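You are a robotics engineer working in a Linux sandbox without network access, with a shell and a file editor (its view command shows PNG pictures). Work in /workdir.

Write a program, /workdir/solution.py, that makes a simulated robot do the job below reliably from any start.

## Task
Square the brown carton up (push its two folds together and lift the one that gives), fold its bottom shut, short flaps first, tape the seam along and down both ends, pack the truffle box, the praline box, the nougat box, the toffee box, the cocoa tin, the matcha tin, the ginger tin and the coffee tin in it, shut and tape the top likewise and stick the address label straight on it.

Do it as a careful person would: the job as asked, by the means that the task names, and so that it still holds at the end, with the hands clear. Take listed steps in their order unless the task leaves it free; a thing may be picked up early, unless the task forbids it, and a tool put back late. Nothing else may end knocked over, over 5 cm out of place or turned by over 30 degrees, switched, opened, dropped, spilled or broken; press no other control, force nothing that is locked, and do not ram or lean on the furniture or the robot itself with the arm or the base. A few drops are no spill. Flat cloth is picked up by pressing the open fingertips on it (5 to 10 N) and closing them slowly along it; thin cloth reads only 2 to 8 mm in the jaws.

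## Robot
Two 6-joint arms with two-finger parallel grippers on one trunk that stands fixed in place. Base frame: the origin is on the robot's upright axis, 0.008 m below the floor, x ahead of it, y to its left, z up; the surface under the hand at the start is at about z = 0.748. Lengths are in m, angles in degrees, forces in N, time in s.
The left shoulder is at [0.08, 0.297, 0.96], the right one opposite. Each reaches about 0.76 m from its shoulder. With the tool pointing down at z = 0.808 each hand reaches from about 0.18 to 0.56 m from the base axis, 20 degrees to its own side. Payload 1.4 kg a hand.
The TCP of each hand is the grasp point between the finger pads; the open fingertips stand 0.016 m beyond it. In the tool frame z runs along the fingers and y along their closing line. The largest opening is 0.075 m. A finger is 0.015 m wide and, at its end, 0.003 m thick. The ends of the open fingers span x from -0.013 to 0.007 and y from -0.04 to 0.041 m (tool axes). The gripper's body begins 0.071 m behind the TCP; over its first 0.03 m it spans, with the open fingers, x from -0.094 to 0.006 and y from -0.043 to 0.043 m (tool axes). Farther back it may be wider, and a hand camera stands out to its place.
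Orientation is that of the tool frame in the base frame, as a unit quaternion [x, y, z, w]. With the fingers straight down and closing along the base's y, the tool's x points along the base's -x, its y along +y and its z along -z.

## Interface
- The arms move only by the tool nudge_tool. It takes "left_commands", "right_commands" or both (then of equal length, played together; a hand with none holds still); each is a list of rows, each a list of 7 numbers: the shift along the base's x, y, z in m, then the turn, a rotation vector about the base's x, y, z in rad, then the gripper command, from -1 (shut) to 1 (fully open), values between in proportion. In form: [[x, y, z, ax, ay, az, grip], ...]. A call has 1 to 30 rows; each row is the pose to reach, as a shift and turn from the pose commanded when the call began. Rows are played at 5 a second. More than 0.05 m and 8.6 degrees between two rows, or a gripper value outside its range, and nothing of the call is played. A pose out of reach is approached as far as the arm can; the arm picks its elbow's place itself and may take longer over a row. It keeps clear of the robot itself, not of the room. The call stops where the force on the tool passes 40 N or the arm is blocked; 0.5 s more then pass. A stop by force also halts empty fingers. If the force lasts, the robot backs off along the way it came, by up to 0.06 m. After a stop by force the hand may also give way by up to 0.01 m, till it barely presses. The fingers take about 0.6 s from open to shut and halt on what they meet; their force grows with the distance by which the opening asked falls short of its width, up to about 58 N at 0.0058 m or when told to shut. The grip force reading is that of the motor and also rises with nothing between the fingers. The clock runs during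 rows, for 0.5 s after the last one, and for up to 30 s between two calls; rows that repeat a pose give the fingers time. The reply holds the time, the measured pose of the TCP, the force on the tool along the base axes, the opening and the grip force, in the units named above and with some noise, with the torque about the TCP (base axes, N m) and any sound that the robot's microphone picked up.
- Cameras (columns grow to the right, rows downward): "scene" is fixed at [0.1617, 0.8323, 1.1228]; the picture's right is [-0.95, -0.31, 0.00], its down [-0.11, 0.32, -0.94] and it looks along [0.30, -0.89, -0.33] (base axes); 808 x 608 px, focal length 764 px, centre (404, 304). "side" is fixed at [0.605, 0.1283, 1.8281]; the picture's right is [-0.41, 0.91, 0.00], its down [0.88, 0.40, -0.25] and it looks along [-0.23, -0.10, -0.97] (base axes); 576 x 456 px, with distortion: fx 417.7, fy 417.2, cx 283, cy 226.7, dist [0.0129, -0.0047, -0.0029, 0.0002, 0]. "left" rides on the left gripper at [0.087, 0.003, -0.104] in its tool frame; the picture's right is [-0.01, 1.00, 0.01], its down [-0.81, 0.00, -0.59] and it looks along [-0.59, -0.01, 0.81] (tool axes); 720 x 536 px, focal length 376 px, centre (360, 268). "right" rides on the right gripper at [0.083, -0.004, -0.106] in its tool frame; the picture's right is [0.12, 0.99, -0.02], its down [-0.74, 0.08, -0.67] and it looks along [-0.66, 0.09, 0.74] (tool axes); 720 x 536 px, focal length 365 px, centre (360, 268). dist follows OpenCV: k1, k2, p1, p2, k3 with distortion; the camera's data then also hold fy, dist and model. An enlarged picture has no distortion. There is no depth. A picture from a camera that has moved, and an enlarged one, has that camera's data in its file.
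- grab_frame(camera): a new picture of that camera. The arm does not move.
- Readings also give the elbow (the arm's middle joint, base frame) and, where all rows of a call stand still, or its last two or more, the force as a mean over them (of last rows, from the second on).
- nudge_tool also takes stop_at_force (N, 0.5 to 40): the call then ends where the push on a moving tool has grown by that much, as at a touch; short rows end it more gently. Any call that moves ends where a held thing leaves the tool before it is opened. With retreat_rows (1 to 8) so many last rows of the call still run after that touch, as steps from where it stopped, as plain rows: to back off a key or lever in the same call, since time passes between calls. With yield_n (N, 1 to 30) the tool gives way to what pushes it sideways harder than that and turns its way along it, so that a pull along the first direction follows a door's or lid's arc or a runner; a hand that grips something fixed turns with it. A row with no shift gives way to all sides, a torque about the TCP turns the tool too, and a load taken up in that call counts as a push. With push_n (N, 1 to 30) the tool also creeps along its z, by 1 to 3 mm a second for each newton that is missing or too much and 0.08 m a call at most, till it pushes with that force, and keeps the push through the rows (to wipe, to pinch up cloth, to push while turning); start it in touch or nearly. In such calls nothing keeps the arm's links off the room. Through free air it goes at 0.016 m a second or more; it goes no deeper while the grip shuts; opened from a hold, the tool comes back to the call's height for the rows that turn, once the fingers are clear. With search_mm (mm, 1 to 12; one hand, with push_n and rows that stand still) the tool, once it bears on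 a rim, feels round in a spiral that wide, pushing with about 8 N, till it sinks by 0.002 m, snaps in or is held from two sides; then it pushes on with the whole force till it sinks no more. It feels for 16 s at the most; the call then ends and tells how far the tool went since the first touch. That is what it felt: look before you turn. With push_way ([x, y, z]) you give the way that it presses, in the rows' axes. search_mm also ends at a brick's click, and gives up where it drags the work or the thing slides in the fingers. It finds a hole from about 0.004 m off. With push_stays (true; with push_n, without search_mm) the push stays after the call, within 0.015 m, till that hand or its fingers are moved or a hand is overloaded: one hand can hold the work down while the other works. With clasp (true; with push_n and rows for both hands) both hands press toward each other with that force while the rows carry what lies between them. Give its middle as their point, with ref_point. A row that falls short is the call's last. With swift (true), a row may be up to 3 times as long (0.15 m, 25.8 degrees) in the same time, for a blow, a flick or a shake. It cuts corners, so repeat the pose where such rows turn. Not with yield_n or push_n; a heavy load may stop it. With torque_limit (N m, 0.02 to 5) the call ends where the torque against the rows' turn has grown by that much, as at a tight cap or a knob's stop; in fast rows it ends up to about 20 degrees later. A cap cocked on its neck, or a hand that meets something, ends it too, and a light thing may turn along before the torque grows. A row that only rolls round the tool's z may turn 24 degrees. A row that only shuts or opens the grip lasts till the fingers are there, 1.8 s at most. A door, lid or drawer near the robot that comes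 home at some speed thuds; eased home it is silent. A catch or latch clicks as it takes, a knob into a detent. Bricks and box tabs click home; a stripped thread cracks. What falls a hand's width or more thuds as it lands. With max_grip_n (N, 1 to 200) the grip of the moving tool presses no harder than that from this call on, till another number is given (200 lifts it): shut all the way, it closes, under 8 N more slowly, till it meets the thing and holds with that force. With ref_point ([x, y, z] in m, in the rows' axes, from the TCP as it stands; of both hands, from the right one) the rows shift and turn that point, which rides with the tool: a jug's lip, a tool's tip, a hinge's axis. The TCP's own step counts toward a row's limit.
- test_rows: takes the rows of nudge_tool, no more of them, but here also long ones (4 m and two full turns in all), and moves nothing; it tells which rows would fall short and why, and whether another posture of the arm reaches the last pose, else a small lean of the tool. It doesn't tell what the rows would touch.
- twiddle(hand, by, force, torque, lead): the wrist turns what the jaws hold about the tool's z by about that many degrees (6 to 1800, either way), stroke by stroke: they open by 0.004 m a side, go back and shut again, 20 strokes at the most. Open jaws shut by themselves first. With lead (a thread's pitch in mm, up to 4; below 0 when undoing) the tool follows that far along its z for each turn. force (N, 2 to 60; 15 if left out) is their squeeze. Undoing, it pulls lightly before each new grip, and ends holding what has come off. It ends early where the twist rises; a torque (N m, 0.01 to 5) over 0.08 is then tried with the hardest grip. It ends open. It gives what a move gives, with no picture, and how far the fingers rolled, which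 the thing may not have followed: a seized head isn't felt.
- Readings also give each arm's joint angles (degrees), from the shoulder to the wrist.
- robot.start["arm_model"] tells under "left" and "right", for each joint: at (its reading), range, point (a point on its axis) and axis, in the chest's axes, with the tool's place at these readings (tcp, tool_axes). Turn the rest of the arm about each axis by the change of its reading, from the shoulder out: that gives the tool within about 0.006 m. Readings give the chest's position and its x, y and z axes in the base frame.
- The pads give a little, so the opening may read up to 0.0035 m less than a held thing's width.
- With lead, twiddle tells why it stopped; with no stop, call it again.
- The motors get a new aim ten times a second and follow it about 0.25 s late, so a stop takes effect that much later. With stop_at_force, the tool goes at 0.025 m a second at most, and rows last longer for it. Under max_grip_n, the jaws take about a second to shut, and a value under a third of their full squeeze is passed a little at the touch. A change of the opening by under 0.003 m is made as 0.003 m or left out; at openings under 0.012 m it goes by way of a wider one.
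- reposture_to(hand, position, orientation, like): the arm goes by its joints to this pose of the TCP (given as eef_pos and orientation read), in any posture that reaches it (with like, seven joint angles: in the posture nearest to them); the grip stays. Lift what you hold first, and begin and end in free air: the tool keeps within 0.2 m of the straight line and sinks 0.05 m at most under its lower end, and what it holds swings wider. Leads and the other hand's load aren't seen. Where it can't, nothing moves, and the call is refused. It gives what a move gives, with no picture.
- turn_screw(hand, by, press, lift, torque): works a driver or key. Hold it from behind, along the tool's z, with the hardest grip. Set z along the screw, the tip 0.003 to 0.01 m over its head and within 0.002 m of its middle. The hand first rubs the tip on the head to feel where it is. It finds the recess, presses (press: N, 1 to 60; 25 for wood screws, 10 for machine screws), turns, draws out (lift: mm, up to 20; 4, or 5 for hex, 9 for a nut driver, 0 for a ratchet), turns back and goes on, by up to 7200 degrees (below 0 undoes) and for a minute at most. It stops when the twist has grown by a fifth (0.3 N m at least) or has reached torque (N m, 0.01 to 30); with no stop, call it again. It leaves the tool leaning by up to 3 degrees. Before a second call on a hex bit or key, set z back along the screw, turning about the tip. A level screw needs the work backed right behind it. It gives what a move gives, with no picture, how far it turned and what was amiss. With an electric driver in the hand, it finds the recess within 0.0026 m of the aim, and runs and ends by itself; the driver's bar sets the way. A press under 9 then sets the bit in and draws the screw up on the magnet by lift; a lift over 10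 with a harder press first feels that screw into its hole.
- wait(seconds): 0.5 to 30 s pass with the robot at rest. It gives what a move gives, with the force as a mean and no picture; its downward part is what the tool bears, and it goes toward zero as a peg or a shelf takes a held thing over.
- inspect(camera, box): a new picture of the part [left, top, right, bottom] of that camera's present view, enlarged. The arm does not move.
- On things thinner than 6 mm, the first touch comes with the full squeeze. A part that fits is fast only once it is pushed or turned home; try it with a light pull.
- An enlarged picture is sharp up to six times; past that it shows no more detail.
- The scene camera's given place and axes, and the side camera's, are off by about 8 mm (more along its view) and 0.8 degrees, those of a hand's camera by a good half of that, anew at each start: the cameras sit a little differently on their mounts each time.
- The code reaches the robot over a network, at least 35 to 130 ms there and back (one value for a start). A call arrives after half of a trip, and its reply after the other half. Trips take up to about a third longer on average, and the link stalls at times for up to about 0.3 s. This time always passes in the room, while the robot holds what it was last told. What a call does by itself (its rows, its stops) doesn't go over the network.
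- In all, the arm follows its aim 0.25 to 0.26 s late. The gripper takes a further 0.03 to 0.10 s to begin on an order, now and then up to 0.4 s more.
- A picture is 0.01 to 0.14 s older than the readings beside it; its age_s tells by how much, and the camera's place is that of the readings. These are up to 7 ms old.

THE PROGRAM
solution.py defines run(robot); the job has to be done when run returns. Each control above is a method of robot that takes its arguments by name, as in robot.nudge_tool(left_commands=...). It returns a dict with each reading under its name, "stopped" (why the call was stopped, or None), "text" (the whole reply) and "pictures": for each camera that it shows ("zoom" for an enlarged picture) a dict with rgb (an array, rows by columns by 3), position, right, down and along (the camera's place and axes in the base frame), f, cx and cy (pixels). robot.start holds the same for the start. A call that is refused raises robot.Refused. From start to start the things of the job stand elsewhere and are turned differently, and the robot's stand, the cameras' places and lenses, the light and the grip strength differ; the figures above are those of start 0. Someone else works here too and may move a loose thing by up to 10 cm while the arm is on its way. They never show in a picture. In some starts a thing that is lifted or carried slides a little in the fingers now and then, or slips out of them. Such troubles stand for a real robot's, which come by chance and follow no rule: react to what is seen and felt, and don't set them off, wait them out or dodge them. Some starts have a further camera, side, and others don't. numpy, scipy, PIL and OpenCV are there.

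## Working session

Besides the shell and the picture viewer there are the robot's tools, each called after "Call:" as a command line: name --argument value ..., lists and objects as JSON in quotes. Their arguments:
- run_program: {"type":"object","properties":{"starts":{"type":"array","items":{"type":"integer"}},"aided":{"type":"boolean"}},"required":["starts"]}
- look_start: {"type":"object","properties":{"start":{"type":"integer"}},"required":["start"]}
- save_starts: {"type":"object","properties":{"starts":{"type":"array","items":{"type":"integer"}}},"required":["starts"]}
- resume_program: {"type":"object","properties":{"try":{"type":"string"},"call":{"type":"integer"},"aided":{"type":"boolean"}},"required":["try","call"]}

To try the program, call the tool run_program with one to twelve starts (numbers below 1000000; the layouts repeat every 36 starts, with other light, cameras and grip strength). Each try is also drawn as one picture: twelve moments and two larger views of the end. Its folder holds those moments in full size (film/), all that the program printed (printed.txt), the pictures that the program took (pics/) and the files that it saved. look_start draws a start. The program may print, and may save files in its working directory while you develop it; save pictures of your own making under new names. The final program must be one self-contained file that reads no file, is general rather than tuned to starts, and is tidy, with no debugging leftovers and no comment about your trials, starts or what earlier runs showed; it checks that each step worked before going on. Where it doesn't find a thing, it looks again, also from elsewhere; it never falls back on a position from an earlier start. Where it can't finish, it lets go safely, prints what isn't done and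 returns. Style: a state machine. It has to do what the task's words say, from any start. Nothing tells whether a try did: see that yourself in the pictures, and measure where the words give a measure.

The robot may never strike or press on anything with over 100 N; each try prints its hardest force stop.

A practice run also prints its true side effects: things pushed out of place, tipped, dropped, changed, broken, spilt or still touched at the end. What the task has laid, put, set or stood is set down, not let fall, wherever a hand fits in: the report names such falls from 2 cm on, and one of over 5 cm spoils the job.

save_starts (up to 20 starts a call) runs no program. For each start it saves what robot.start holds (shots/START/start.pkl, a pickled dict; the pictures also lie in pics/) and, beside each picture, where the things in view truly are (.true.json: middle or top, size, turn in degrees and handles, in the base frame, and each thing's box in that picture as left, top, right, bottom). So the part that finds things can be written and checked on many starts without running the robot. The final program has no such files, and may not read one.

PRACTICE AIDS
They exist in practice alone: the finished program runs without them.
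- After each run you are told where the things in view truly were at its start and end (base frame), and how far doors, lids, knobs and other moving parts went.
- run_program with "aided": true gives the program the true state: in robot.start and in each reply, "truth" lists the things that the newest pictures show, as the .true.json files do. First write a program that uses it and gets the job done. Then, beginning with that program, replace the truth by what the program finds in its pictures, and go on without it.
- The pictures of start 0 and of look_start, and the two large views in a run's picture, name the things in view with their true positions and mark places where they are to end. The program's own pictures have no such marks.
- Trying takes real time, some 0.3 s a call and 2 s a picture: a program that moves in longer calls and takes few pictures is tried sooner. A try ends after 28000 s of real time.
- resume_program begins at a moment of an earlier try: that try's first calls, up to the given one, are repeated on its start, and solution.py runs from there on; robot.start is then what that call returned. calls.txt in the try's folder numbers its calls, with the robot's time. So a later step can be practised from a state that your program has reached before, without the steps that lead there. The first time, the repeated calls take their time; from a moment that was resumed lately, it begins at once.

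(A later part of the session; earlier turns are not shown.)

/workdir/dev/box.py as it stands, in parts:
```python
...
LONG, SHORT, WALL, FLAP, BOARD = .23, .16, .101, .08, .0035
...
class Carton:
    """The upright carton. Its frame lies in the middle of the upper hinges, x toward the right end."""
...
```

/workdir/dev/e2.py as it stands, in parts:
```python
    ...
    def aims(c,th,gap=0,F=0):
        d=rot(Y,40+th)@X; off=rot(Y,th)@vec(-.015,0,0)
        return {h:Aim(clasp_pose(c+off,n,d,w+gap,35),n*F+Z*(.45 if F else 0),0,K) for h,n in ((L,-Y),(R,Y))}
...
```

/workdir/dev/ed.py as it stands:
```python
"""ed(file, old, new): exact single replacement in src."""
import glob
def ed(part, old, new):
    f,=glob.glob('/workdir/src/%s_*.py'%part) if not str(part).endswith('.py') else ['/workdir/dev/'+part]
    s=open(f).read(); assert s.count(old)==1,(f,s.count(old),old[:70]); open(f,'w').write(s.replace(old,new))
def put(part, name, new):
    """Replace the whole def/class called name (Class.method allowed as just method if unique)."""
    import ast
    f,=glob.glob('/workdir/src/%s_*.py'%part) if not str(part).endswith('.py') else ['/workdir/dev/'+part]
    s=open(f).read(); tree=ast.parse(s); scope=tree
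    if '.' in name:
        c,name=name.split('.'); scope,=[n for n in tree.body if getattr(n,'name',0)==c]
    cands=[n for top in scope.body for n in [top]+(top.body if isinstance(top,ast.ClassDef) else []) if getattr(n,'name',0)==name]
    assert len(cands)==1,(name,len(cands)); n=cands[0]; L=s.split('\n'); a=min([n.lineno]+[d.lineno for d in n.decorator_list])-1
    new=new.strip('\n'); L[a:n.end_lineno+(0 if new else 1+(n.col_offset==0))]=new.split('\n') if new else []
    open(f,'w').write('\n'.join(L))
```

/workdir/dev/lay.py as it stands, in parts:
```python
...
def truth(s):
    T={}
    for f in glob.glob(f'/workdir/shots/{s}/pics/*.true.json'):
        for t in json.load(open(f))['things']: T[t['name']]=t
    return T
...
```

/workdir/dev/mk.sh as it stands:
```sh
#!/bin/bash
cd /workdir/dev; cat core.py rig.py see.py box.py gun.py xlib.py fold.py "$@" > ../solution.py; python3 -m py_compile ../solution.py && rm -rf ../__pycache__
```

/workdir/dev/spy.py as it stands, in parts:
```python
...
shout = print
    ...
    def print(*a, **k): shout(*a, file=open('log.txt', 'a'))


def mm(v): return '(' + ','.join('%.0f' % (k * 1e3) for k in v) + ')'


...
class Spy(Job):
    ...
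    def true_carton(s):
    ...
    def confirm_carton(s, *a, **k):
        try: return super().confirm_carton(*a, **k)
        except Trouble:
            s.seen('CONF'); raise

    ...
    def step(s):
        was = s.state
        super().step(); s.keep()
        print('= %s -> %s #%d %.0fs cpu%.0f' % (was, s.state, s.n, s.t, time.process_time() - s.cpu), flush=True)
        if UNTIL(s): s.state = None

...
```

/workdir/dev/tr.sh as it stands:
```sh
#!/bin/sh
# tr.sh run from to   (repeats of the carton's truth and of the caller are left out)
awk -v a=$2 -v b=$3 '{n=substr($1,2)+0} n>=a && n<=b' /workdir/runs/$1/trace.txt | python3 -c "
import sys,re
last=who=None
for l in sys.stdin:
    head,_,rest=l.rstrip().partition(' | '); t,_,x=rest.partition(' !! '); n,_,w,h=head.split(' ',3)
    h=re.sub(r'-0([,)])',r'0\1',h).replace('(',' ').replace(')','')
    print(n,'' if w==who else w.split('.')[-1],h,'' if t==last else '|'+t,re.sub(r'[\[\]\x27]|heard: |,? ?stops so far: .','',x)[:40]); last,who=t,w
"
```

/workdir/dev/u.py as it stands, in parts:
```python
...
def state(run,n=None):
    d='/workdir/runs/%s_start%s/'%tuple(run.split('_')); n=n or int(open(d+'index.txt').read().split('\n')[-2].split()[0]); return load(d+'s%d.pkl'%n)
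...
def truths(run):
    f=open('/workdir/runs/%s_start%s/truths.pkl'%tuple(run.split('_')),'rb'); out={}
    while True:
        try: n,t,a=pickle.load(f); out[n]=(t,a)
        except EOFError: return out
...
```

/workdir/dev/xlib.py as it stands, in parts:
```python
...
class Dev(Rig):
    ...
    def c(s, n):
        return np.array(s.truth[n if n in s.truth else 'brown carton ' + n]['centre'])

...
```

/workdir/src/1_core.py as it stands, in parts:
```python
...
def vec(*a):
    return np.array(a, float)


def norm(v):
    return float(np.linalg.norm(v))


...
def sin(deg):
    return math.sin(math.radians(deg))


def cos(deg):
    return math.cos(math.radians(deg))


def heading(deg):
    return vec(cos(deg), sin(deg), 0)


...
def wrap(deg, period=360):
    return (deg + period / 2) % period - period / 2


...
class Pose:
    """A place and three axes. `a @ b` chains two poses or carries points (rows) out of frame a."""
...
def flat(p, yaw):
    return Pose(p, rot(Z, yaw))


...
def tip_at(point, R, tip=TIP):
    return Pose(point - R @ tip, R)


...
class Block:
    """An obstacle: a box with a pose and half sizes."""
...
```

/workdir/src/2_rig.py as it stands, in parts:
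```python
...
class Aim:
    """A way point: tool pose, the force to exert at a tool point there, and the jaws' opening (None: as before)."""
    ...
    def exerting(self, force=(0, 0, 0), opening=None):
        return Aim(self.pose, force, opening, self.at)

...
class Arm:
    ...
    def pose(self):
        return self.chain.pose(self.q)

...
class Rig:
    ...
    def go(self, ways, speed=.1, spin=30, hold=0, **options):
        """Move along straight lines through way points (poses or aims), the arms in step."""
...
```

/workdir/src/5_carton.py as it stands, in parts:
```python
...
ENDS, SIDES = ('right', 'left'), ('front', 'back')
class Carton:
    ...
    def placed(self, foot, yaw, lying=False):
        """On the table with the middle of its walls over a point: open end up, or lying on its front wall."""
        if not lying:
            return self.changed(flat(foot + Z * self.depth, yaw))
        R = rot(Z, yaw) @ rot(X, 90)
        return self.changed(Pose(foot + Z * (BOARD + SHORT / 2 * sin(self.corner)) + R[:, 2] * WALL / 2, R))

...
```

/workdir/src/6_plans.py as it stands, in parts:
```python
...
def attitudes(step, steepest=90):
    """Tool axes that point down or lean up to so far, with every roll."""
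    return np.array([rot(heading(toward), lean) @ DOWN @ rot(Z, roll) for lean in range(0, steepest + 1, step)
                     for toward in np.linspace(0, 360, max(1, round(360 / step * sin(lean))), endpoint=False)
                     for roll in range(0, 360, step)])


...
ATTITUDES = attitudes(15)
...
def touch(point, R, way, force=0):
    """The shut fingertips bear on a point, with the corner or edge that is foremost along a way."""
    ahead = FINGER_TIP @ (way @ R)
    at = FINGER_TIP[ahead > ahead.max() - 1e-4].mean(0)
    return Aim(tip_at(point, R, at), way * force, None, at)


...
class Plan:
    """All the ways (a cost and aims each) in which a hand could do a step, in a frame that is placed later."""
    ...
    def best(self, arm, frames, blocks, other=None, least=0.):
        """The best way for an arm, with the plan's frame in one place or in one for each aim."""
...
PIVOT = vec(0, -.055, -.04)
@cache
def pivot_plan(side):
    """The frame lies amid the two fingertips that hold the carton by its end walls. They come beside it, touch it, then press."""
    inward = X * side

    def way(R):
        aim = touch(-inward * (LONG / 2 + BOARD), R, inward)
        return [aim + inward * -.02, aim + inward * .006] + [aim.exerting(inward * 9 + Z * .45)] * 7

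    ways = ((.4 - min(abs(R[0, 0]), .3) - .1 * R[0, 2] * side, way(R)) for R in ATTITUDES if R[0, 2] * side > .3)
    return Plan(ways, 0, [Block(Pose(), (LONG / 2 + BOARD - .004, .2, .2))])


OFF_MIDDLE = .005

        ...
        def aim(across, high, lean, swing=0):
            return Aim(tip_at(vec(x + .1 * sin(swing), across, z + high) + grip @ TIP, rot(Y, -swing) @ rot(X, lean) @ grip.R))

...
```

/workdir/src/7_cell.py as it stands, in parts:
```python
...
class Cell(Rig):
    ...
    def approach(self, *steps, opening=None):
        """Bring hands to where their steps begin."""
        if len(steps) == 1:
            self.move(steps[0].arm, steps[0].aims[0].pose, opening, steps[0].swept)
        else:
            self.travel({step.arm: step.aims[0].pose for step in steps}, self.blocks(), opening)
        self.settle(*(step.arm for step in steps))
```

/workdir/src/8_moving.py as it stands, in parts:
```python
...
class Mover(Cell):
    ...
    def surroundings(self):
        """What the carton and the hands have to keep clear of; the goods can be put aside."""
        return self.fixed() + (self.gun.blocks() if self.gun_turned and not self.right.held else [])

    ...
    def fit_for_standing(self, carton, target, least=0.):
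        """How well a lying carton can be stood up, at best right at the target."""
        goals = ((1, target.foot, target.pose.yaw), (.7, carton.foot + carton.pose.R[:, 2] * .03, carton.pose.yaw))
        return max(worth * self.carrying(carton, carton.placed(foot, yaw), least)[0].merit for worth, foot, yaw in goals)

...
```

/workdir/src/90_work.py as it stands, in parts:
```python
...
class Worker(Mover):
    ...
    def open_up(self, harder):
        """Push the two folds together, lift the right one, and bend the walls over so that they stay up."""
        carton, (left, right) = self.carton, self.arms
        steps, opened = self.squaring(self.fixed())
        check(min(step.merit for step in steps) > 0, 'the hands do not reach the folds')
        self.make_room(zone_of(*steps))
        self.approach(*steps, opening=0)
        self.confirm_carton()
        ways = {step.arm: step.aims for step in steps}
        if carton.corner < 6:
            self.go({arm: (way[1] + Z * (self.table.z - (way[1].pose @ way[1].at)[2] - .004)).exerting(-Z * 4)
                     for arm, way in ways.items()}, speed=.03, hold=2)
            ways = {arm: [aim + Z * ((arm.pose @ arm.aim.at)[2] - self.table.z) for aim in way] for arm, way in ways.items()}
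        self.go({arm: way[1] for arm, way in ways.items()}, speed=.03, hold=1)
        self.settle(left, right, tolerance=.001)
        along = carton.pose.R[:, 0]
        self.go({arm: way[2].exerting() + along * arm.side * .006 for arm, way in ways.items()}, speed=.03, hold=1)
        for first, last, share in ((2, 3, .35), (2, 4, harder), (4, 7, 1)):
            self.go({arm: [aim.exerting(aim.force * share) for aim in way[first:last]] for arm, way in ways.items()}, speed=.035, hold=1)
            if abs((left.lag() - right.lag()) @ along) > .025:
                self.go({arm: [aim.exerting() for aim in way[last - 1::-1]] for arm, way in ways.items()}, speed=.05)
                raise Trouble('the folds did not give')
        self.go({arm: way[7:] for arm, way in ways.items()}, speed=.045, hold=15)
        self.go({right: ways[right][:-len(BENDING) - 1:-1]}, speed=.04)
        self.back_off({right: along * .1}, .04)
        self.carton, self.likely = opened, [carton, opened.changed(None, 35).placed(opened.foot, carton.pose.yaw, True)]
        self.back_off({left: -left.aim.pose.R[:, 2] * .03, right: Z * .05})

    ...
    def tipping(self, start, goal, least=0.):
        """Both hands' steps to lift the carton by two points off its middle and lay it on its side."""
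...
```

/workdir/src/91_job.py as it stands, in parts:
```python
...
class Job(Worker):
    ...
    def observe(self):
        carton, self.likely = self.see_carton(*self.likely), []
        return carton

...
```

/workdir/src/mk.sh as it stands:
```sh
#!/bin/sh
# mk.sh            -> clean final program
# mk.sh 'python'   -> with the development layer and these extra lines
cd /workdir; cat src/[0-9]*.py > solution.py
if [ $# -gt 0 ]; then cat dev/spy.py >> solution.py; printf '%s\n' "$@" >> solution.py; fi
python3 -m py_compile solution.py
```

```bash
cd /workdir; for r in 108_start44 109_start46; do dev/tr.sh $r 0 999 | grep -A6 tip_over; grep " see " runs/$r/log.txt; done
```

```text
#430 tip_over l 344,-38,148 e 1,-6,7 F -1,6,-3 w0 r 406,-255,141 e -3,5,0 F 2,-6,0 w0 |T(426,-130,131) y-74 t90 c88 f96/91/90/90? 
#431  l 343,-36,207 e 0,-4,6 F -1,5,-4 w0 r 404,-253,199 e -4,6,-3 F 1,-5,-2 w0 |T(365,-146,96) y-74 t10 c88 f-0/-0/0/90? 
#432  l 349,-41,214 e -2,-4,6 F -3,8,-3 w0 r 412,-258,208 e -3,7,1 F 1,-5,0 w0 |T(378,-146,102) y-73 t17 c88 f-0/-0/0/90? 
#433  l 437,-18,144 e 1,-6,9 F -1,6,1 w0 r 500,-234,142 e -2,6,6 F 1,-5,2 w0 |T(402,-141,66) y-73 t0 c88 f-0/-0/0/90? 
#434 back_off l 429,13,135 e 0,-2,-1 F 2,-1,-2 w0 r 508,-266,135 e -1,1,-1 F -4,3,-1 w0  
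#435 travel l 409,74,256 e 0,2,-3 F -3,0,-2 w75 r 335,-253,247 e 2,-1,0 F 2,-1,0 w75 |T(456,-129,84) y-73 t0 c88 f-0/-0/-0/0 
  #423 see 1.23 (429,-130,130) y-74 UP c88 f90/90/89/91 | T(426,-130,131) y-74 t90 c88 f96/91/90/90?
  #438 see 1.11 (457,-129,83) y-73 LY c90 f1/1/4/-0 | T(456,-129,84) y-73 t0 c88 f-0/-0/-0/0?
#453 tip_over l 345,-31,146 e -2,-5,5 F -1,5,0 w0 r 405,-249,144 e -4,6,3 F 3,-7,0 w0 |T(430,-123,132) y-73 t90 c88 f90/91/90/90? 
#454  l 343,-31,203 e -3,-5,1 F -2,5,-4 w0 r 405,-248,200 e -4,7,-1 F 1,-5,-1 w0 |T(408,-128,114) y-73 t46 c88 f90/1/0/90? 
#455  l 347,-44,217 e -4,-8,9 F -2,3,-1 w0 r 407,-251,211 e -7,13,3 F 0,0,0 w0 |T(401,-138,121) y-68 t16 c88 f-1/1/0/90 
#456  l 434,-40,179 e -4,-28,44 F -1,0,3 w0 r 491,-213,164 e -9,28,29 F 1,-1,4 w0 |T(424,-123,84) y-63 t0 c88 f-1/1/0/90 
#457 back_off l 440,5,170 e 12,-9,32 F 2,0,2 w0 r 508,-266,134 e -1,2,1 F -3,2,1 w0 |T(433,-98,111) y-59 t15 c88 f-1/1/0/-1 
#458 draw_back l 445,11,159 e -1,2,-4 F -1,1,-2 w20 r 511,-271,127 e 0,1,0 F 3,-2,-1 w20 |T(431,-106,84) y-58 t0 c88 f-1/1/0/90 
#459  l 437,27,215 e 0,1,-3 F 0,-1,-2 w20  
  #447 see 1.22 (431,-126,130) y-75 UP c86 f90/90/88/89 | T(430,-126,132) y-75 t90 c88 f90/91/90/90?
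  #464 see 1.21 (429,-105,83) y-58 LY c90 f-0/-1/3/2 | T(431,-106,84) y-58 t0 c88 f-1/1/-1/1?
  #478 see 1.22 (430,-104,83) y-58 LY c90 f-0/0/4/2 | T(431,-106,84) y-58 t0 c88 f-1/1/-1/1?
```

```bash
cd /workdir; sed -n '/^def truths/,/^def labels/p' dev/u.py; dev/q <<'E'
from u import *
for run,ns in (('108_44',(427,430,431,432,433,434,438)),('109_46',(450,453,454,455,456))):
    T=truths(run); job=state(run)
    for n in ns:
        if n not in T: continue
        t=T[n][0]['brown carton']; 
        if n==ns[1]: print(t)
        print(n,t['n'],t['centre'],t['yaw'],t['tilt'],[ (k[13:],v['n'],v['centre']) for k,v in T[n][0].items() if 'wall' in k and n-v['n']<1])
E
```

```text
def truths(run):
    f=open('/workdir/runs/%s_start%s/truths.pkl'%tuple(run.split('_')),'rb'); out={}
    while True:
        try: n,t,a=pickle.load(f); out[n]=(t,a)
        except EOFError: return out
def inside(run, calls, n0=None):
    job=state(run,n0); T=truths(run); last={}
    for n in calls:
        if n not in T: continue
        t,a=T[n]; job.truth=t; m,yaw,*_=job.true_carton(); C=flat((*m[:2],job.table.z),yaw).inv()
        p=C@job.left.chain.pose(a[0][0]); s='%d tip%s z%s'%(n,mm(p@TIP),np.round(p.R[:2,2]*57).astype(int))
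        for g in job.goods:
            k=t.get(g.name); q=C@(job.G@vec(*k['centre']))
            if abs(q[0])<.12 and abs(q[1])<.09:
                d=' %s%s y%.0f t%.0f'%(g.name[:4],mm(q),wrap(k.get('yaw',0)-yaw,90),k.get('tilt',0))
                if d!=last.get(g.name): s+=d; last[g.name]=d
        print(s)
def labels(run, a, b):
{'name': 'brown carton', 'centre': [0.505, -0.107, 0.869], 'size': [0.23, 0.101, 0.004], 'yaw': 106.0, 'tilt': 90, 'foot_top_z': [0.819, 0.92], 'n': 430}
430 430 [0.505, -0.107, 0.869] 106.0 90 [('right wall', 430, [0.393, -0.015, 0.87]), ('left wall', 430, [0.458, -0.239, 0.87])]
431 431 [0.383, -0.138, 0.799] 106.0 10 [('right wall', 431, [0.337, -0.029, 0.883]), ('left wall', 431, [0.403, -0.253, 0.877])]
432 432 [0.409, -0.139, 0.81] 107.0 17 [('right wall', 432, [0.35, -0.032, 0.889]), ('left wall', 432, [0.419, -0.256, 0.887])]
433 433 [0.456, -0.128, 0.74] 107.0 0 [('right wall', 433, [0.422, -0.014, 0.823]), ('left wall', 433, [0.489, -0.237, 0.822])]
434 434 [0.456, -0.129, 0.74] 107.0 0 [('right wall', 434, [0.422, -0.014, 0.821]), ('left wall', 434, [0.489, -0.237, 0.822])]
{'name': 'brown carton', 'centre': [0.516, -0.107, 0.879], 'size': [0.23, 0.101, 0.004], 'yaw': 107.0, 'tilt': 90, 'foot_top_z': [0.828, 0.93], 'n': 453}
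453 453 [0.516, -0.107, 0.879] 107.0 90 [('left wall', 453, [0.47, -0.239, 0.879]), ('right wall', 453, [0.403, -0.015, 0.88])]
454 454 [0.472, -0.116, 0.844] 107.0 46 [('left wall', 454, [0.449, -0.243, 0.899]), ('right wall', 454, [0.38, -0.019, 0.902])]
455 455 [0.426, -0.133, 0.789] 112.0 16 [('back wall', 455, [0.387, -0.152, 0.947]), ('left wall', 455, [0.45, -0.251, 0.86]), ('right wall', 455, [0.363, -0.034, 0.876])]
456 456 [0.431, -0.13, 0.749] 117.0 0 [('back wall', 456, [0.428, -0.124, 0.913]), ('left wall', 456, [0.482, -0.231, 0.831]), ('right wall', 456, [0.377, -0.023, 0.831])]
```

```bash
cd /workdir; dev/q <<'E'
from ed import *
ed(6,"inward * 9 + Z * .45","inward * 17 + Z * .5")
ed(6,"aim + inward * .006] + [aim.exerting(inward * 17","aim + inward * .006] + [aim.exerting(inward * 17")
E
cat >> dev/u.py <<'E'
def pivots(run):
    """tips in the end walls' frames through tip_over"""
    T=truths(run); job=state(run)
    for l in open('/workdir/runs/%s_start%s/trace.txt'%tuple(run.split('_'))):
        if 'turn_over.tip_over' not in l: continue
        n=int(l.split()[0][1:]); t=T[n][0]; c=t['brown carton']; out='%d t%d'%(n,c['tilt'])
        yaw=-75+wrap(c['yaw']+75,180); ahead=heading(yaw+90); a=abs(c['tilt']-90)
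        for p,e,F in re.findall(r'[lr]\(([-\d,]+)\) e(\S+) F(\S+)',l):
            p=np.array(p.split(','),float)/1e3+Z*job.table.z
            w=min((job.G@vec(*t['brown carton %s wall'%k]['centre']) for k in ENDS),key=lambda w:norm(w-p)); d=p-w
            out+='  (%.0f,%.0f) e%s F%s'%(1e3*(d@ahead*cos(a)-d[2]*sin(a)),1e3*(d@ahead*sin(a)+d[2]*cos(a)),e,F)
        print(out)
E
src/mk.sh "RESUME='105_start4[46]'" "def UNTIL(job): return job.state in ('set_up','pack') or sum(job.failures.values())>3"
```

```text
(no output)
```

Call:
resume_program --try "105_start46" --call 446 --aided true

```text
start 46: the program ran to its end; ended at 758 s after 21 calls; force stops 0; side effects: none; picture: runs/110_start46/film.png
truly, at the start (base frame, m): brown carton middle [0.46, 0.055, 0.749], turned -106.0 degrees; truffle box middle [0.579, 0.232, 0.765], turned -113.0 degrees; brown carton inside top [0.417, 0.067, 0.831], turned -106.0 degrees; praline box middle [0.667, 0.122, 0.765], turned 25.0 degrees; nougat box middle [0.604, 0.381, 0.765], turned 164.0 degrees; toffee box middle [0.453, 0.398, 0.765], turned -33.0 degrees; cocoa tin middle [0.467, 0.235, 0.766], turned 67.0 degrees; matcha tin middle [0.664, 0.214, 0.766], turned 126.0 degrees; ginger tin middle [0.639, -0.02, 0.766], turned 118.0 degrees; coffee tin middle [0.536, 0.469, 0.766], turned -29.0 degrees; address label middle [0.586, -0.502, 0.822], turned -94.0 degrees; brown carton back bottom flap middle [0.328, -0.073, 0.759], turned to 0.0 degrees (shut 90.0, open 0.0); brown carton front bottom flap middle [0.373, 0.081, 0.749], turned to 0.0 degrees (shut 90.0, open 0.0); brown carton back wall middle [0.415, -0.099, 0.759], turned to 178.0 degrees (shut 90.0, open 0.0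); brown carton left bottom flap middle [0.386, 0.113, 0.756], turned to 0.0 degrees (shut 90.0, open 0.0); brown carton left wall middle [0.47, 0.089, 0.756], turned to 2.0 degrees (shut 90.0, open 0.0)
truly, at the end (base frame, m): brown carton middle [0.465, -0.133, 0.749], turned 100.0 degrees; truffle box middle [0.579, 0.232, 0.765], turned -113.0 degrees; praline box middle [0.521, 0.349, 0.765], turned 37.0 degrees; nougat box middle [0.432, 0.32, 0.765], turned 94.0 degrees; toffee box middle [0.453, 0.398, 0.765], turned -33.0 degrees; cocoa tin middle [0.374, 0.482, 0.766], turned 102.0 degrees; matcha tin middle [0.447, 0.51, 0.766], turned 153.0 degrees; ginger tin middle [0.359, 0.358, 0.766], turned 133.0 degrees; coffee tin middle [0.536, 0.469, 0.766], turned -29.0 degrees; address label middle [0.586, -0.502, 0.822], turned -94.0 degrees; brown carton back top flap middle [0.374, -0.143, 0.912], turned to 1.0 degrees (shut 90.0, open 0.0); brown carton right wall middle [0.444, -0.015, 0.831], turned to 87.6 degrees (shut 90.0, open 0.0); brown carton back wall middle [0.464, -0.127, 0.913], turned to 92.4 degrees (shut 90.0, open 0.0); brown carton right top flap middle [0.358, -0.031, 0.831], turned to 0.6 degrees (shut 90.0, open 0.0); brown carton right bottom flap middle [0.497, -0.047, 0.832], turned to 90.0 degrees (shut 90.0, open 0.0); brown carton left top flap middle [0.4, -0.261, 0.831], turned to -1.0 degrees (shut 90.0, open 0.0)
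truly, parts that move: brown carton back bottom flap turns from 90 (shut) to 0 (open) degrees: 0 at the start, 0 to 90.2 on the way, 90.2 at the end; brown carton front bottom flap turns from 90 (shut) to 0 (open) degrees: 0 at the start, 0 to 0 on the way, 0 at the end; brown carton back wall turns from 90 (shut) to 0 (open) degrees: 178 at the start, 92.4 to 178 on the way, 92.4 at the end; brown carton left bottom flap turns from 90 (shut) to 0 (open) degrees: 0 at the start, 0 to 90 on the way, 90 at the end; brown carton left wall turns from 90 (shut) to 0 (open) degrees: 2 at the start, 2 to 87.6 on the way, 87.6 at the end; brown carton right bottom flap turns from 90 (shut) to 0 (open) degrees: 90.9 at the start, 90 to 90.9 on the way, 90 at the end; brown carton right wall turns from 90 (shut) to 0 (open) degrees: 87.6 at the start, 87.6 to 87.6 on the way, 87.6 at the end; brown carton right top flap turns from 90 (shut) to 0 (open) degrees: 0.6 at the start, 0.6 to 0.6 on the way, 0.6 at the end
resumed 105_start46 441
done 3 {('tape', 2, 0): 1} 462
```

```bash
cd /workdir; dev/q <<'E'
from u import *
for r in ('108_44','109_46','110_46'): pivots(r); print()
E
```

```text
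430 t90  (-53,16) e(1,-6,7) F(-1,6,-3)  (-54,9) e(-3,5,0) F(2,-6,-0)
431 t10  (-60,15) e(0,-4,6) F(-1,5,-4)  (-59,12) e(-4,6,-3) F(1,-5,-2)
432 t17  (-61,15) e(-2,-4,6) F(-3,8,-3)  (-58,11) e(-3,7,1) F(1,-5,-0)
433 t0  (-59,13) e(1,-6,9) F(-1,6,1)  (-58,12) e(-2,6,6) F(1,-5,2)

453 t90  (-56,13) e(-2,-5,5) F(-1,5,0)  (-62,12) e(-4,6,3) F(3,-7,-0)
454 t46  (-58,10) e(-3,-5,1) F(-2,5,-4)  (-62,7) e(-4,7,-1) F(1,-5,-1)
455 t16  (-89,10) e(-4,-8,9) F(-2,3,-1)  (-104,-9) e(-7,13,3) F(-0,-0,0)
456 t0  (-95,46) e(-4,-28,44) F(-1,-0,3)  (-80,19) e(-9,28,29) F(1,-1,4)

454 t90  (-56,17) e(0,-7,9) F(-3,12,-1)  (-60,9) e(-4,7,0) F(3,-12,0)
455 t46  (-60,15) e(2,-5,15) F(-3,12,-2)  (-58,11) e(-6,8,-3) F(4,-11,-2)
456 t41  (-59,13) e(6,-6,30) F(-3,15,1)  (-65,15) e(-7,7,-3) F(3,-11,-2)
457 t25  (-44,23) e(27,-14,91) F(-1,11,6)  (-32,25) e(-21,18,-16) F(0,-11,-4)
```

```bash
cd /workdir; cp src/6_plans.py /tmp/6_keep.py; dev/q <<'E'
from ed import *
put(6,'pivot_plan','''@cache
def pivot_plan(side):
    """The frame lies amid the two fingertips that hold the carton by its end walls. They come beside it, touch it, then press."""
    inward = X * side

    def way(R):
        at = touch(X, R, inward).at * (1, 0, 1) - Y * np.sign(R[2, 1]) * Arm.FULL / 2
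        aim = Aim(tip_at(-inward * (LONG / 2 + BOARD), R, at), at=at)
        return [aim + inward * -.02, aim + inward * .006] + [aim.exerting(inward * 9 + Z * .5)] * 7

    ways = ((.4 - min(abs(R[0, 0]), .3) - .1 * R[0, 2] * side, way(R)) for R in ATTITUDES if R[0, 2] * side > .3 and abs(R[2, 1]) > .78 and R[0, 1] * side * np.sign(R[2, 1]) > .2)
    return Plan(ways, Arm.FULL, [Block(Pose(Z * -.15), (LONG / 2 + BOARD - .004, .2, .2))])
''')
ed(90,"""        self.approach(*steps, opening=0)
        self.confirm_carton()
        self.go({step.arm: step.aims[1:3]""","""        self.approach(*steps, opening=Arm.FULL)
        self.confirm_carton()
        self.go({step.arm: step.aims[1:3]""")
E
src/mk.sh "RESUME='105_start4[46]'" "def UNTIL(job): return job.state in ('set_up','pack') or sum(job.failures.values())>1"
dev/q <<'E'
from u import *
job=state('105_46',441); start=job.carton; model=Carton(closed=True)
print(len(pivot_plan(1).ways),len(pivot_plan(1).kept))
for x,y,t in ((.46,-.13,-75),(.46,-.1,-75),(.46,-.07,-90),(.49,-.13,-75),(.46,-.13,-90)):
    goal=model.placed(vec(x,y,job.table.z),t,True); st=job.tipping(start,goal)
    print(x,y,t,[(round(s.merit,2), s.aims and ((start.pose.R.T@s.aims[0].pose.R)[[0,2]]).round(2).tolist()) for s in st], job.fit_for_standing(goal,job.place))
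E
```

```text
116 81
0.46 -0.13 -75 [(0.99, [[-0.31, -0.27, 0.91], [0.08, -0.96, -0.26]]), (0.97, [[-0.56, -0.48, -0.68], [-0.13, 0.86, -0.5]])] 0.6208443057020102
0.46 -0.1 -75 [(0.99, [[-0.31, -0.27, 0.91], [0.08, -0.96, -0.26]]), (0.97, [[-0.56, -0.48, -0.68], [-0.13, 0.86, -0.5]])] 0.6208443057020102
0.46 -0.07 -90 [(0.99, [[0.47, -0.21, 0.86], [0.04, -0.96, -0.26]]), (0.97, [[-0.56, -0.48, -0.68], [-0.13, 0.86, -0.5]])] 0.8514900133686348
0.49 -0.13 -75 [(0.99, [[-0.31, -0.27, 0.91], [0.08, -0.96, -0.26]]), (0.97, [[-0.56, -0.48, -0.68], [-0.13, 0.86, -0.5]])] 0.6501895312149241
0.46 -0.13 -90 [(0.99, [[0.47, -0.21, 0.86], [0.04, -0.96, -0.26]]), (0.97, [[-0.56, -0.48, -0.68], [-0.13, 0.86, -0.5]])] 0.5623252027075385
```

Call:
resume_program --try "105_start46" --call 446 --aided true

```text
start 46: the program ran to its end; ended at 741 s after 15 calls; force stops 0; side effects: none; picture: runs/111_start46/film.png
truly, at the start (base frame, m): brown carton middle [0.46, 0.055, 0.749], turned -106.0 degrees; truffle box middle [0.579, 0.232, 0.765], turned -113.0 degrees; brown carton inside top [0.417, 0.067, 0.831], turned -106.0 degrees; praline box middle [0.667, 0.122, 0.765], turned 25.0 degrees; nougat box middle [0.604, 0.381, 0.765], turned 164.0 degrees; toffee box middle [0.453, 0.398, 0.765], turned -33.0 degrees; cocoa tin middle [0.467, 0.235, 0.766], turned 67.0 degrees; matcha tin middle [0.664, 0.214, 0.766], turned 126.0 degrees; ginger tin middle [0.639, -0.02, 0.766], turned 118.0 degrees; coffee tin middle [0.536, 0.469, 0.766], turned -29.0 degrees; address label middle [0.586, -0.502, 0.822], turned -94.0 degrees; brown carton back bottom flap middle [0.328, -0.073, 0.759], turned to 0.0 degrees (shut 90.0, open 0.0);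 brown carton front bottom flap middle [0.373, 0.081, 0.749], turned to 0.0 degrees (shut 90.0, open 0.0); brown carton back wall middle [0.415, -0.099, 0.759], turned to 178.0 degrees (shut 90.0, open 0.0); brown carton left bottom flap middle [0.386, 0.113, 0.756], turned to 0.0 degrees (shut 90.0, open 0.0); brown carton left wall middle [0.47, 0.089, 0.756], turned to 2.0 degrees (shut 90.0, open 0.0)
truly, at the end (base frame, m): brown carton middle [0.393, -0.137, 0.749], turned 119.0 degrees; truffle box middle [0.579, 0.232, 0.765], turned -113.0 degrees; brown carton inside top [0.432, -0.116, 0.831], turned 119.0 degrees; praline box middle [0.521, 0.349, 0.765], turned 37.0 degrees; nougat box middle [0.432, 0.32, 0.765], turned 94.0 degrees; toffee box middle [0.453, 0.398, 0.765], turned -33.0 degrees; cocoa tin middle [0.374, 0.482, 0.766], turned 102.0 degrees; matcha tin middle [0.447, 0.51, 0.766], turned 153.0 degrees; ginger tin middle [0.359, 0.358, 0.766], turned 133.0 degrees; coffee tin middle [0.536, 0.469, 0.766], turned -29.0 degrees; address label middle [0.586, -0.502, 0.822], turned -94.0 degrees; brown carton back wall middle [0.39, -0.131, 0.913], turned to 92.4 degrees (shut 90.0, open 0.0); brown carton right wall middle [0.336, -0.032, 0.831], turned to 87.6 degrees (shut 90.0, open 0.0); brown carton right bottom flap middle [0.396, -0.045, 0.832], turned to 90.0 degrees (shut 90.0, open 0.0); brown carton left top flap middle [0.371, -0.279, 0.831], turned to -1.0 degrees (shut 90.0, open 0.0); brown carton left wall middle [0.447, -0.237, 0.831], turned to 87.6 degrees (shut 90.0, open 0.0)
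truly, parts that move: brown carton back bottom flap turns from 90 (shut) to 0 (open) degrees: 0 at the start, 0 to 90.2 on the way, 90.2 at the end; brown carton front bottom flap turns from 90 (shut) to 0 (open) degrees: 0 at the start, 0 to 0 on the way, 0 at the end; brown carton back wall turns from 90 (shut) to 0 (open) degrees: 178 at the start, 92.4 to 178 on the way, 92.4 at the end; brown carton left bottom flap turns from 90 (shut) to 0 (open) degrees: 0 at the start, 0 to 90 on the way, 90 at the end; brown carton left wall turns from 90 (shut) to 0 (open) degrees: 2 at the start, 2 to 87.6 on the way, 87.6 at the end; brown carton right bottom flap turns from 90 (shut) to 0 (open) degrees: 90.9 at the start, 90 to 90.9 on the way, 90 at the end; brown carton right wall turns from 90 (shut) to 0 (open) degrees: 87.6 at the start, 87.6 to 87.6 on the way, 87.6 at the end; brown carton back top flap turns from 90 (shut) to 0 (open) degrees: 1 at the start, 1 to 1 on the way, 1 at the end
resumed 105_start46 441
done 3 {('tape', 2, 0): 1, ('turn_over', 3, 0): 1} 456
```

```bash
cd /workdir; dev/q <<'E'
from u import *
for r in ('111_46',): pivots(r); print()
E
```

```text
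453 t90  (-57,10) e(-1,-5,1) F(-2,6,-2)  (-58,9) e(-5,6,2) F(0,-5,-1)
454 t57  (-56,15) e(0,-4,-4) F(-4,5,-2)  (-64,15) e(-4,8,2) F(4,-9,0)
455 t0  (-134,15) e(7,-12,10) F(-0,1,1)  (-140,-43) e(-19,29,16) F(-0,-0,-0)
```

```bash
cd /workdir; for d in runs/10[25]_start*; do grep "turn_over.tip_over" $d/trace.txt | awk -v d=${d##*/} 'NR%3==2{print d,$1,$5,$6,$9,$10}'; done; grep -n "WEIGHT" src/*.py | head
```

```text
102_start36 #431 e(-3,-29,58) F(-1,1,3) e(-6,23,46) F(-2,-1,7)
102_start36 #447 e(4,-1,9) F(-4,6,1) e(-5,9,5) F(3,-6,-0)
102_start37 #407 e(-2,-7,8) F(-3,7,1) e(-2,3,6) F(2,-7,1)
102_start39 #386 e(-0,-14,25) F(-1,4,2) e(-4,17,34) F(0,-3,6)
102_start41 #407 e(-1,-7,8) F(-3,5,1) e(-2,4,7) F(2,-5,1)
102_start42 #396 e(-2,-6,9) F(-3,6,0) e(-1,4,6) F(3,-7,0)
102_start45 #392 e(3,-4,14) F(-2,6,1) e(-3,8,8) F(2,-5,0)
102_start47 #376 e(2,-4,13) F(-2,6,1) e(-3,5,3) F(2,-6,1)
102_start50 #412 e(-1,-25,44) F(-2,3,4) e(-11,29,58) F(-1,-1,9)
102_start50 #426 e(3,-6,14) F(-2,6,1) e(-3,8,7) F(1,-6,1)
102_start51 #511 e(-1,-8,7) F(-2,6,0) e(-3,7,6) F(2,-6,0)
105_start36 #442 e(-2,-9,8) F(-2,5,0) e(-1,5,5) F(2,-6,0)
105_start40 #462 e(-4,-29,57) F(-2,2,5) e(-8,26,50) F(0,-1,8)
105_start40 #477 e(1,-8,18) F(-2,7,3) e(-0,11,32) F(0,-5,5)
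105_start41 #456 e(0,-6,9) F(-2,7,2) e(-1,5,6) F(2,-6,0)
105_start42 #438 e(1,-7,10) F(-2,7,1) e(0,2,3) F(1,-7,0)
105_start43 #509 e(3,-1,9) F(-1,6,1) e(-4,7,6) F(1,-7,1)
105_start44 #429 e(-6,-22,32) F(-0,-0,2) e(-13,26,13) F(0,-1,1)
105_start46 #453 e(-4,-28,54) F(-2,2,5) e(-6,23,46) F(1,-0,7)
105_start47 #448 e(2,-3,12) F(-1,6,1) e(-4,6,3) F(1,-5,1)
105_start48 #411 e(-0,-5,12) F(-1,6,2) e(-1,9,30) F(1,-5,5)
105_start49 #521 e(-0,-6,7) F(-1,6,2) e(-2,6,7) F(1,-6,1)
105_start52 #370 e(5,-4,12) F(-1,6,2) e(-5,4,4) F(2,-6,1)
105_start53 #461 e(-1,-5,7) F(-1,6,0) e(-3,6,8) F(-0,-5,0)
src/2_rig.py:98:            forces.append((Z * self.held.WEIGHT, aim.pose @ self.grip.inv() @ self.held.BALANCE))
src/4_things.py:50:    HEIGHT, WEIGHT, WIDTHS, BALANCE, BALLS = .0365, .4, (.03, .068), vec(0, 0, .018), np.array([(0, 0, .018, .028)])
src/4_things.py:127:    ROLLER, ROLLER_RADIUS, BALANCE, WEIGHT = vec(.1422, -.052, .03), .0115, vec(.015, 0, .029), 4.4
src/4_things.py:168:    WEIGHT, WIDTHS, BALANCE, TURN = 0, (-1, .005), vec(0, 0, 0), 8
src/8_moving.py:84:        self.go({arm: step.aims[-1].exerting(-Z * (arm.held.WEIGHT + .8))}, speed=.03, hold=1)
```

```bash
cd /workdir; cp /tmp/6_keep.py src/6_plans.py; sed -i 's/inward \* 17 + Z/inward * 10 + Z/' src/6_plans.py; cat > /tmp/hook.py <<'E'
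def HOOK(job):
    job.state = None
    start = job.observe()
    def truth_rel(arm):
        t = job.truth; c = t['brown carton']; p = arm.pose @ arm.aim.at
        w = min((job.G @ vec(*t['brown carton %s wall' % k]['centre']) for k in ENDS), key=lambda w: norm(w - p)); d = p - w
        ahead = heading(-75 + wrap(c['yaw'] + 75, 180) + 90); a = abs(c['tilt'] - 90)
        return vec(d @ ahead * cos(a) - d[2] * sin(a), d @ ahead * sin(a) + d[2] * cos(a))
    L = [(-.29, 0, .95)]
    wants = [(L[0], r) for r in ((.68, -.25, .69), (.46, -.55, .7), (.58, -.42, .69), (.26, -.67, .69), (-.29, .65, .7), (-.5, .45, .7), (-.6, .2, .75), (.44, .58, .69), (.3, -.4, .85), (-.3, .4, .85), (.5, 0, .85))]
    wants += [(l, (.3, -.6, .7)) for l in ((.3, 0, .95), (.3, .5, .8), (-.3, .5, .8), (-.3, -.5, .8), (.65, 0, .75))]
    for want in wants:
        m, yaw, *_ = job.true_carton()
        job.carton = start = start.placed(vec(*m[:2], job.table.z), yaw)
        steps = []
        for arm, n in zip(job.arms, want):
            inward = X * arm.side
            def way(R):
                aim = touch(-inward * (LONG / 2 + BOARD), R, inward); f = inward * 6 + Z * .5
                return [aim + inward * -.02, aim + inward * .006, aim.exerting(f), aim.exerting(f) + Z * .03]
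            plan = Plan(((6 * norm(inward @ R - n), way(R)) for R in attitudes(10) if norm(inward @ R - n) < .3), 0, [Block(Pose(), (LONG / 2, .2, .2))])
            steps.append(plan.best(arm, flat(start.pose @ PIVOT, start.pose.yaw), job.surroundings()))
        if min(s.merit for s in steps) <= 0: shout('none', want); continue
        job.approach(*steps, opening=0)
        job.go({s.arm: s.aims[1:3] for s in steps}, speed=.03, hold=2)
        a = [truth_rel(arm) for arm in job.arms]; ns = [(start.pose.R[:, 0] * arm.side) @ arm.pose.R for arm in job.arms]; span = norm(job.span)
        job.go({s.arm: s.aims[3] for s in steps}, speed=.05, hold=5)
        shout(*(np.round(n, 2) for n in ns), 'span %.0f' % (span * 1e3), 't', job.truth['brown carton']['tilt'], *(mm(truth_rel(arm) - k) for arm, k in zip(job.arms, a)))
        job.go({s.arm: s.aims[2::-1] for s in steps}, speed=.04)
E
src/mk.sh "RESUME='105_start4[46]'" "$(cat /tmp/hook.py)"
```

```text
(no output)
```

Call:
resume_program --try "105_start46" --call 446 --aided true

```text
start 46: the program ran to its end; ended at 929 s after 83 calls; force stops 0; side effects: none; picture: runs/112_start46/film.png
truly, at the start (base frame, m): brown carton middle [0.46, 0.055, 0.749], turned -106.0 degrees; truffle box middle [0.579, 0.232, 0.765], turned -113.0 degrees; brown carton inside top [0.417, 0.067, 0.831], turned -106.0 degrees; praline box middle [0.667, 0.122, 0.765], turned 25.0 degrees; nougat box middle [0.604, 0.381, 0.765], turned 164.0 degrees; toffee box middle [0.453, 0.398, 0.765], turned -33.0 degrees; cocoa tin middle [0.467, 0.235, 0.766], turned 67.0 degrees; matcha tin middle [0.664, 0.214, 0.766], turned 126.0 degrees; ginger tin middle [0.639, -0.02, 0.766], turned 118.0 degrees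; coffee tin middle [0.536, 0.469, 0.766], turned -29.0 degrees; address label middle [0.586, -0.502, 0.822], turned -94.0 degrees; brown carton back bottom flap middle [0.328, -0.073, 0.759], turned to 0.0 degrees (shut 90.0, open 0.0); brown carton front bottom flap middle [0.373, 0.081, 0.749], turned to 0.0 degrees (shut 90.0, open 0.0); brown carton back wall middle [0.415, -0.099, 0.759], turned to 178.0 degrees (shut 90.0, open 0.0); brown carton left bottom flap middle [0.386, 0.113, 0.756], turned to 0.0 degrees (shut 90.0, open 0.0); brown carton left wall middle [0.47, 0.089, 0.756], turned to 2.0 degrees (shut 90.0, open 0.0)
truly, at the end (base frame, m): brown carton middle [0.512, -0.097, 0.879], turned 117.0 degrees; truffle box middle [0.579, 0.232, 0.765], turned -113.0 degrees; brown carton inside top [0.439, -0.133, 0.923], turned 117.0 degrees; praline box middle [0.521, 0.349, 0.765], turned 37.0 degrees; nougat box middle [0.432, 0.32, 0.765], turned 94.0 degrees; toffee box middle [0.453, 0.398, 0.765], turned -33.0 degrees; cocoa tin middle [0.374, 0.482, 0.766], turned 102.0 degrees; matcha tin middle [0.447, 0.51, 0.766], turned 153.0 degrees; ginger tin middle [0.359, 0.358, 0.766], turned 133.0 degrees; coffee tin middle [0.536, 0.469, 0.766], turned -29.0 degrees; address label middle [0.586, -0.502, 0.822], turned -94.0 degrees; brown carton left wall middle [0.49, -0.235, 0.879], turned to 87.6 degrees (shut 90.0, open 0.0); brown carton right wall middle [0.385, -0.026, 0.879], turned to 87.6 degrees (shut 90.0, open 0.0); brown carton left bottom flap middle [0.473, -0.198, 0.926], turned to 89.9 degrees (shut 90.0, open 0.0); brown carton right bottom flap middle [0.402, -0.063, 0.925], turned to 90.9 degrees (shut 90.0, open 0.0);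 brown carton left top flap middle [0.49, -0.235, 0.791], turned to -0.9 degrees (shut 90.0, open 0.0)
truly, parts that move: brown carton back bottom flap turns from 90 (shut) to 0 (open) degrees: 0 at the start, 0 to 90.2 on the way, 90.2 at the end; brown carton front bottom flap turns from 90 (shut) to 0 (open) degrees: 0 at the start, 0 to 0 on the way, 0 at the end; brown carton back wall turns from 90 (shut) to 0 (open) degrees: 178 at the start, 92.4 to 178 on the way, 92.4 at the end; brown carton left bottom flap turns from 90 (shut) to 0 (open) degrees: 0 at the start, 0 to 90 on the way, 89.9 at the end; brown carton left wall turns from 90 (shut) to 0 (open) degrees: 2 at the start, 2 to 87.6 on the way, 87.6 at the end; brown carton right bottom flap turns from 90 (shut) to 0 (open) degrees: 90.9 at the start, 90.9 to 90.9 on the way, 90.9 at the end; brown carton right wall turns from 90 (shut) to 0 (open) degrees: 87.6 at the start, 87.6 to 87.6 on the way, 87.6 at the end; brown carton right top flap turns from 90 (shut) to 0 (open) degrees: 0.6 at the start, 0.6 to 0.6 on the way, 0.6 at the end
resumed 105_start46 441
[-0.28  0.01  0.96] [ 0.65 -0.27  0.71] span 227 t 90 (16,28) (-26,31)
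[-0.26  0.01  0.96] [ 0.5  -0.58  0.64] span 228 t 76 (-1,1) (1,1)
[-0.27  0.    0.96] [ 0.6  -0.49  0.64] span 228 t 78 (1,1) (-0,-0)
[-0.27  0.01  0.96] [ 0.23 -0.68  0.7 ] span 227 t 77 (1,2) (1,1)
[-0.27  0.01  0.96] [-0.23  0.62  0.75] span 226 t 78 (0,2) (-1,3)
[-0.26  0.02  0.96] [-0.32  0.58  0.75] span 225 t 77 (-0,1) (-0,-0)
none ((-0.29, 0, 0.95), (-0.6, 0.2, 0.75))
[-0.27  0.01  0.96] [0.46 0.62 0.64] span 227 t 78 (1,3) (1,2)
[-0.27  0.01  0.96] [ 0.33 -0.58  0.75] span 228 t 78 (0,2) (-0,1)
[-0.27  0.01  0.96] [-0.33  0.57  0.75] span 225 t 79 (1,2) (-1,1)
[-0.27  0.01  0.96] [ 0.62 -0.22  0.76] span 228 t 83 (-1,1) (-11,10)
[ 0.34 -0.22  0.91] [ 0.24 -0.63  0.74] span 229 t 78 (-1,5) (1,3)
[0.32 0.47 0.82] [ 0.25 -0.63  0.74] span 229 t 77 (1,1) (2,2)
[-0.25  0.5   0.83] [ 0.24 -0.62  0.74] span 228 t 76 (-1,1) (0,-0)
[-0.3  -0.47  0.83] [ 0.35 -0.63  0.69] span 226 t 77 (0,3) (1,0)
[ 0.61 -0.21  0.76] [ 0.24 -0.63  0.74] span 229 t 77 (3,10) (0,0)
done 3 {('tape', 2, 0): 1} 524
```

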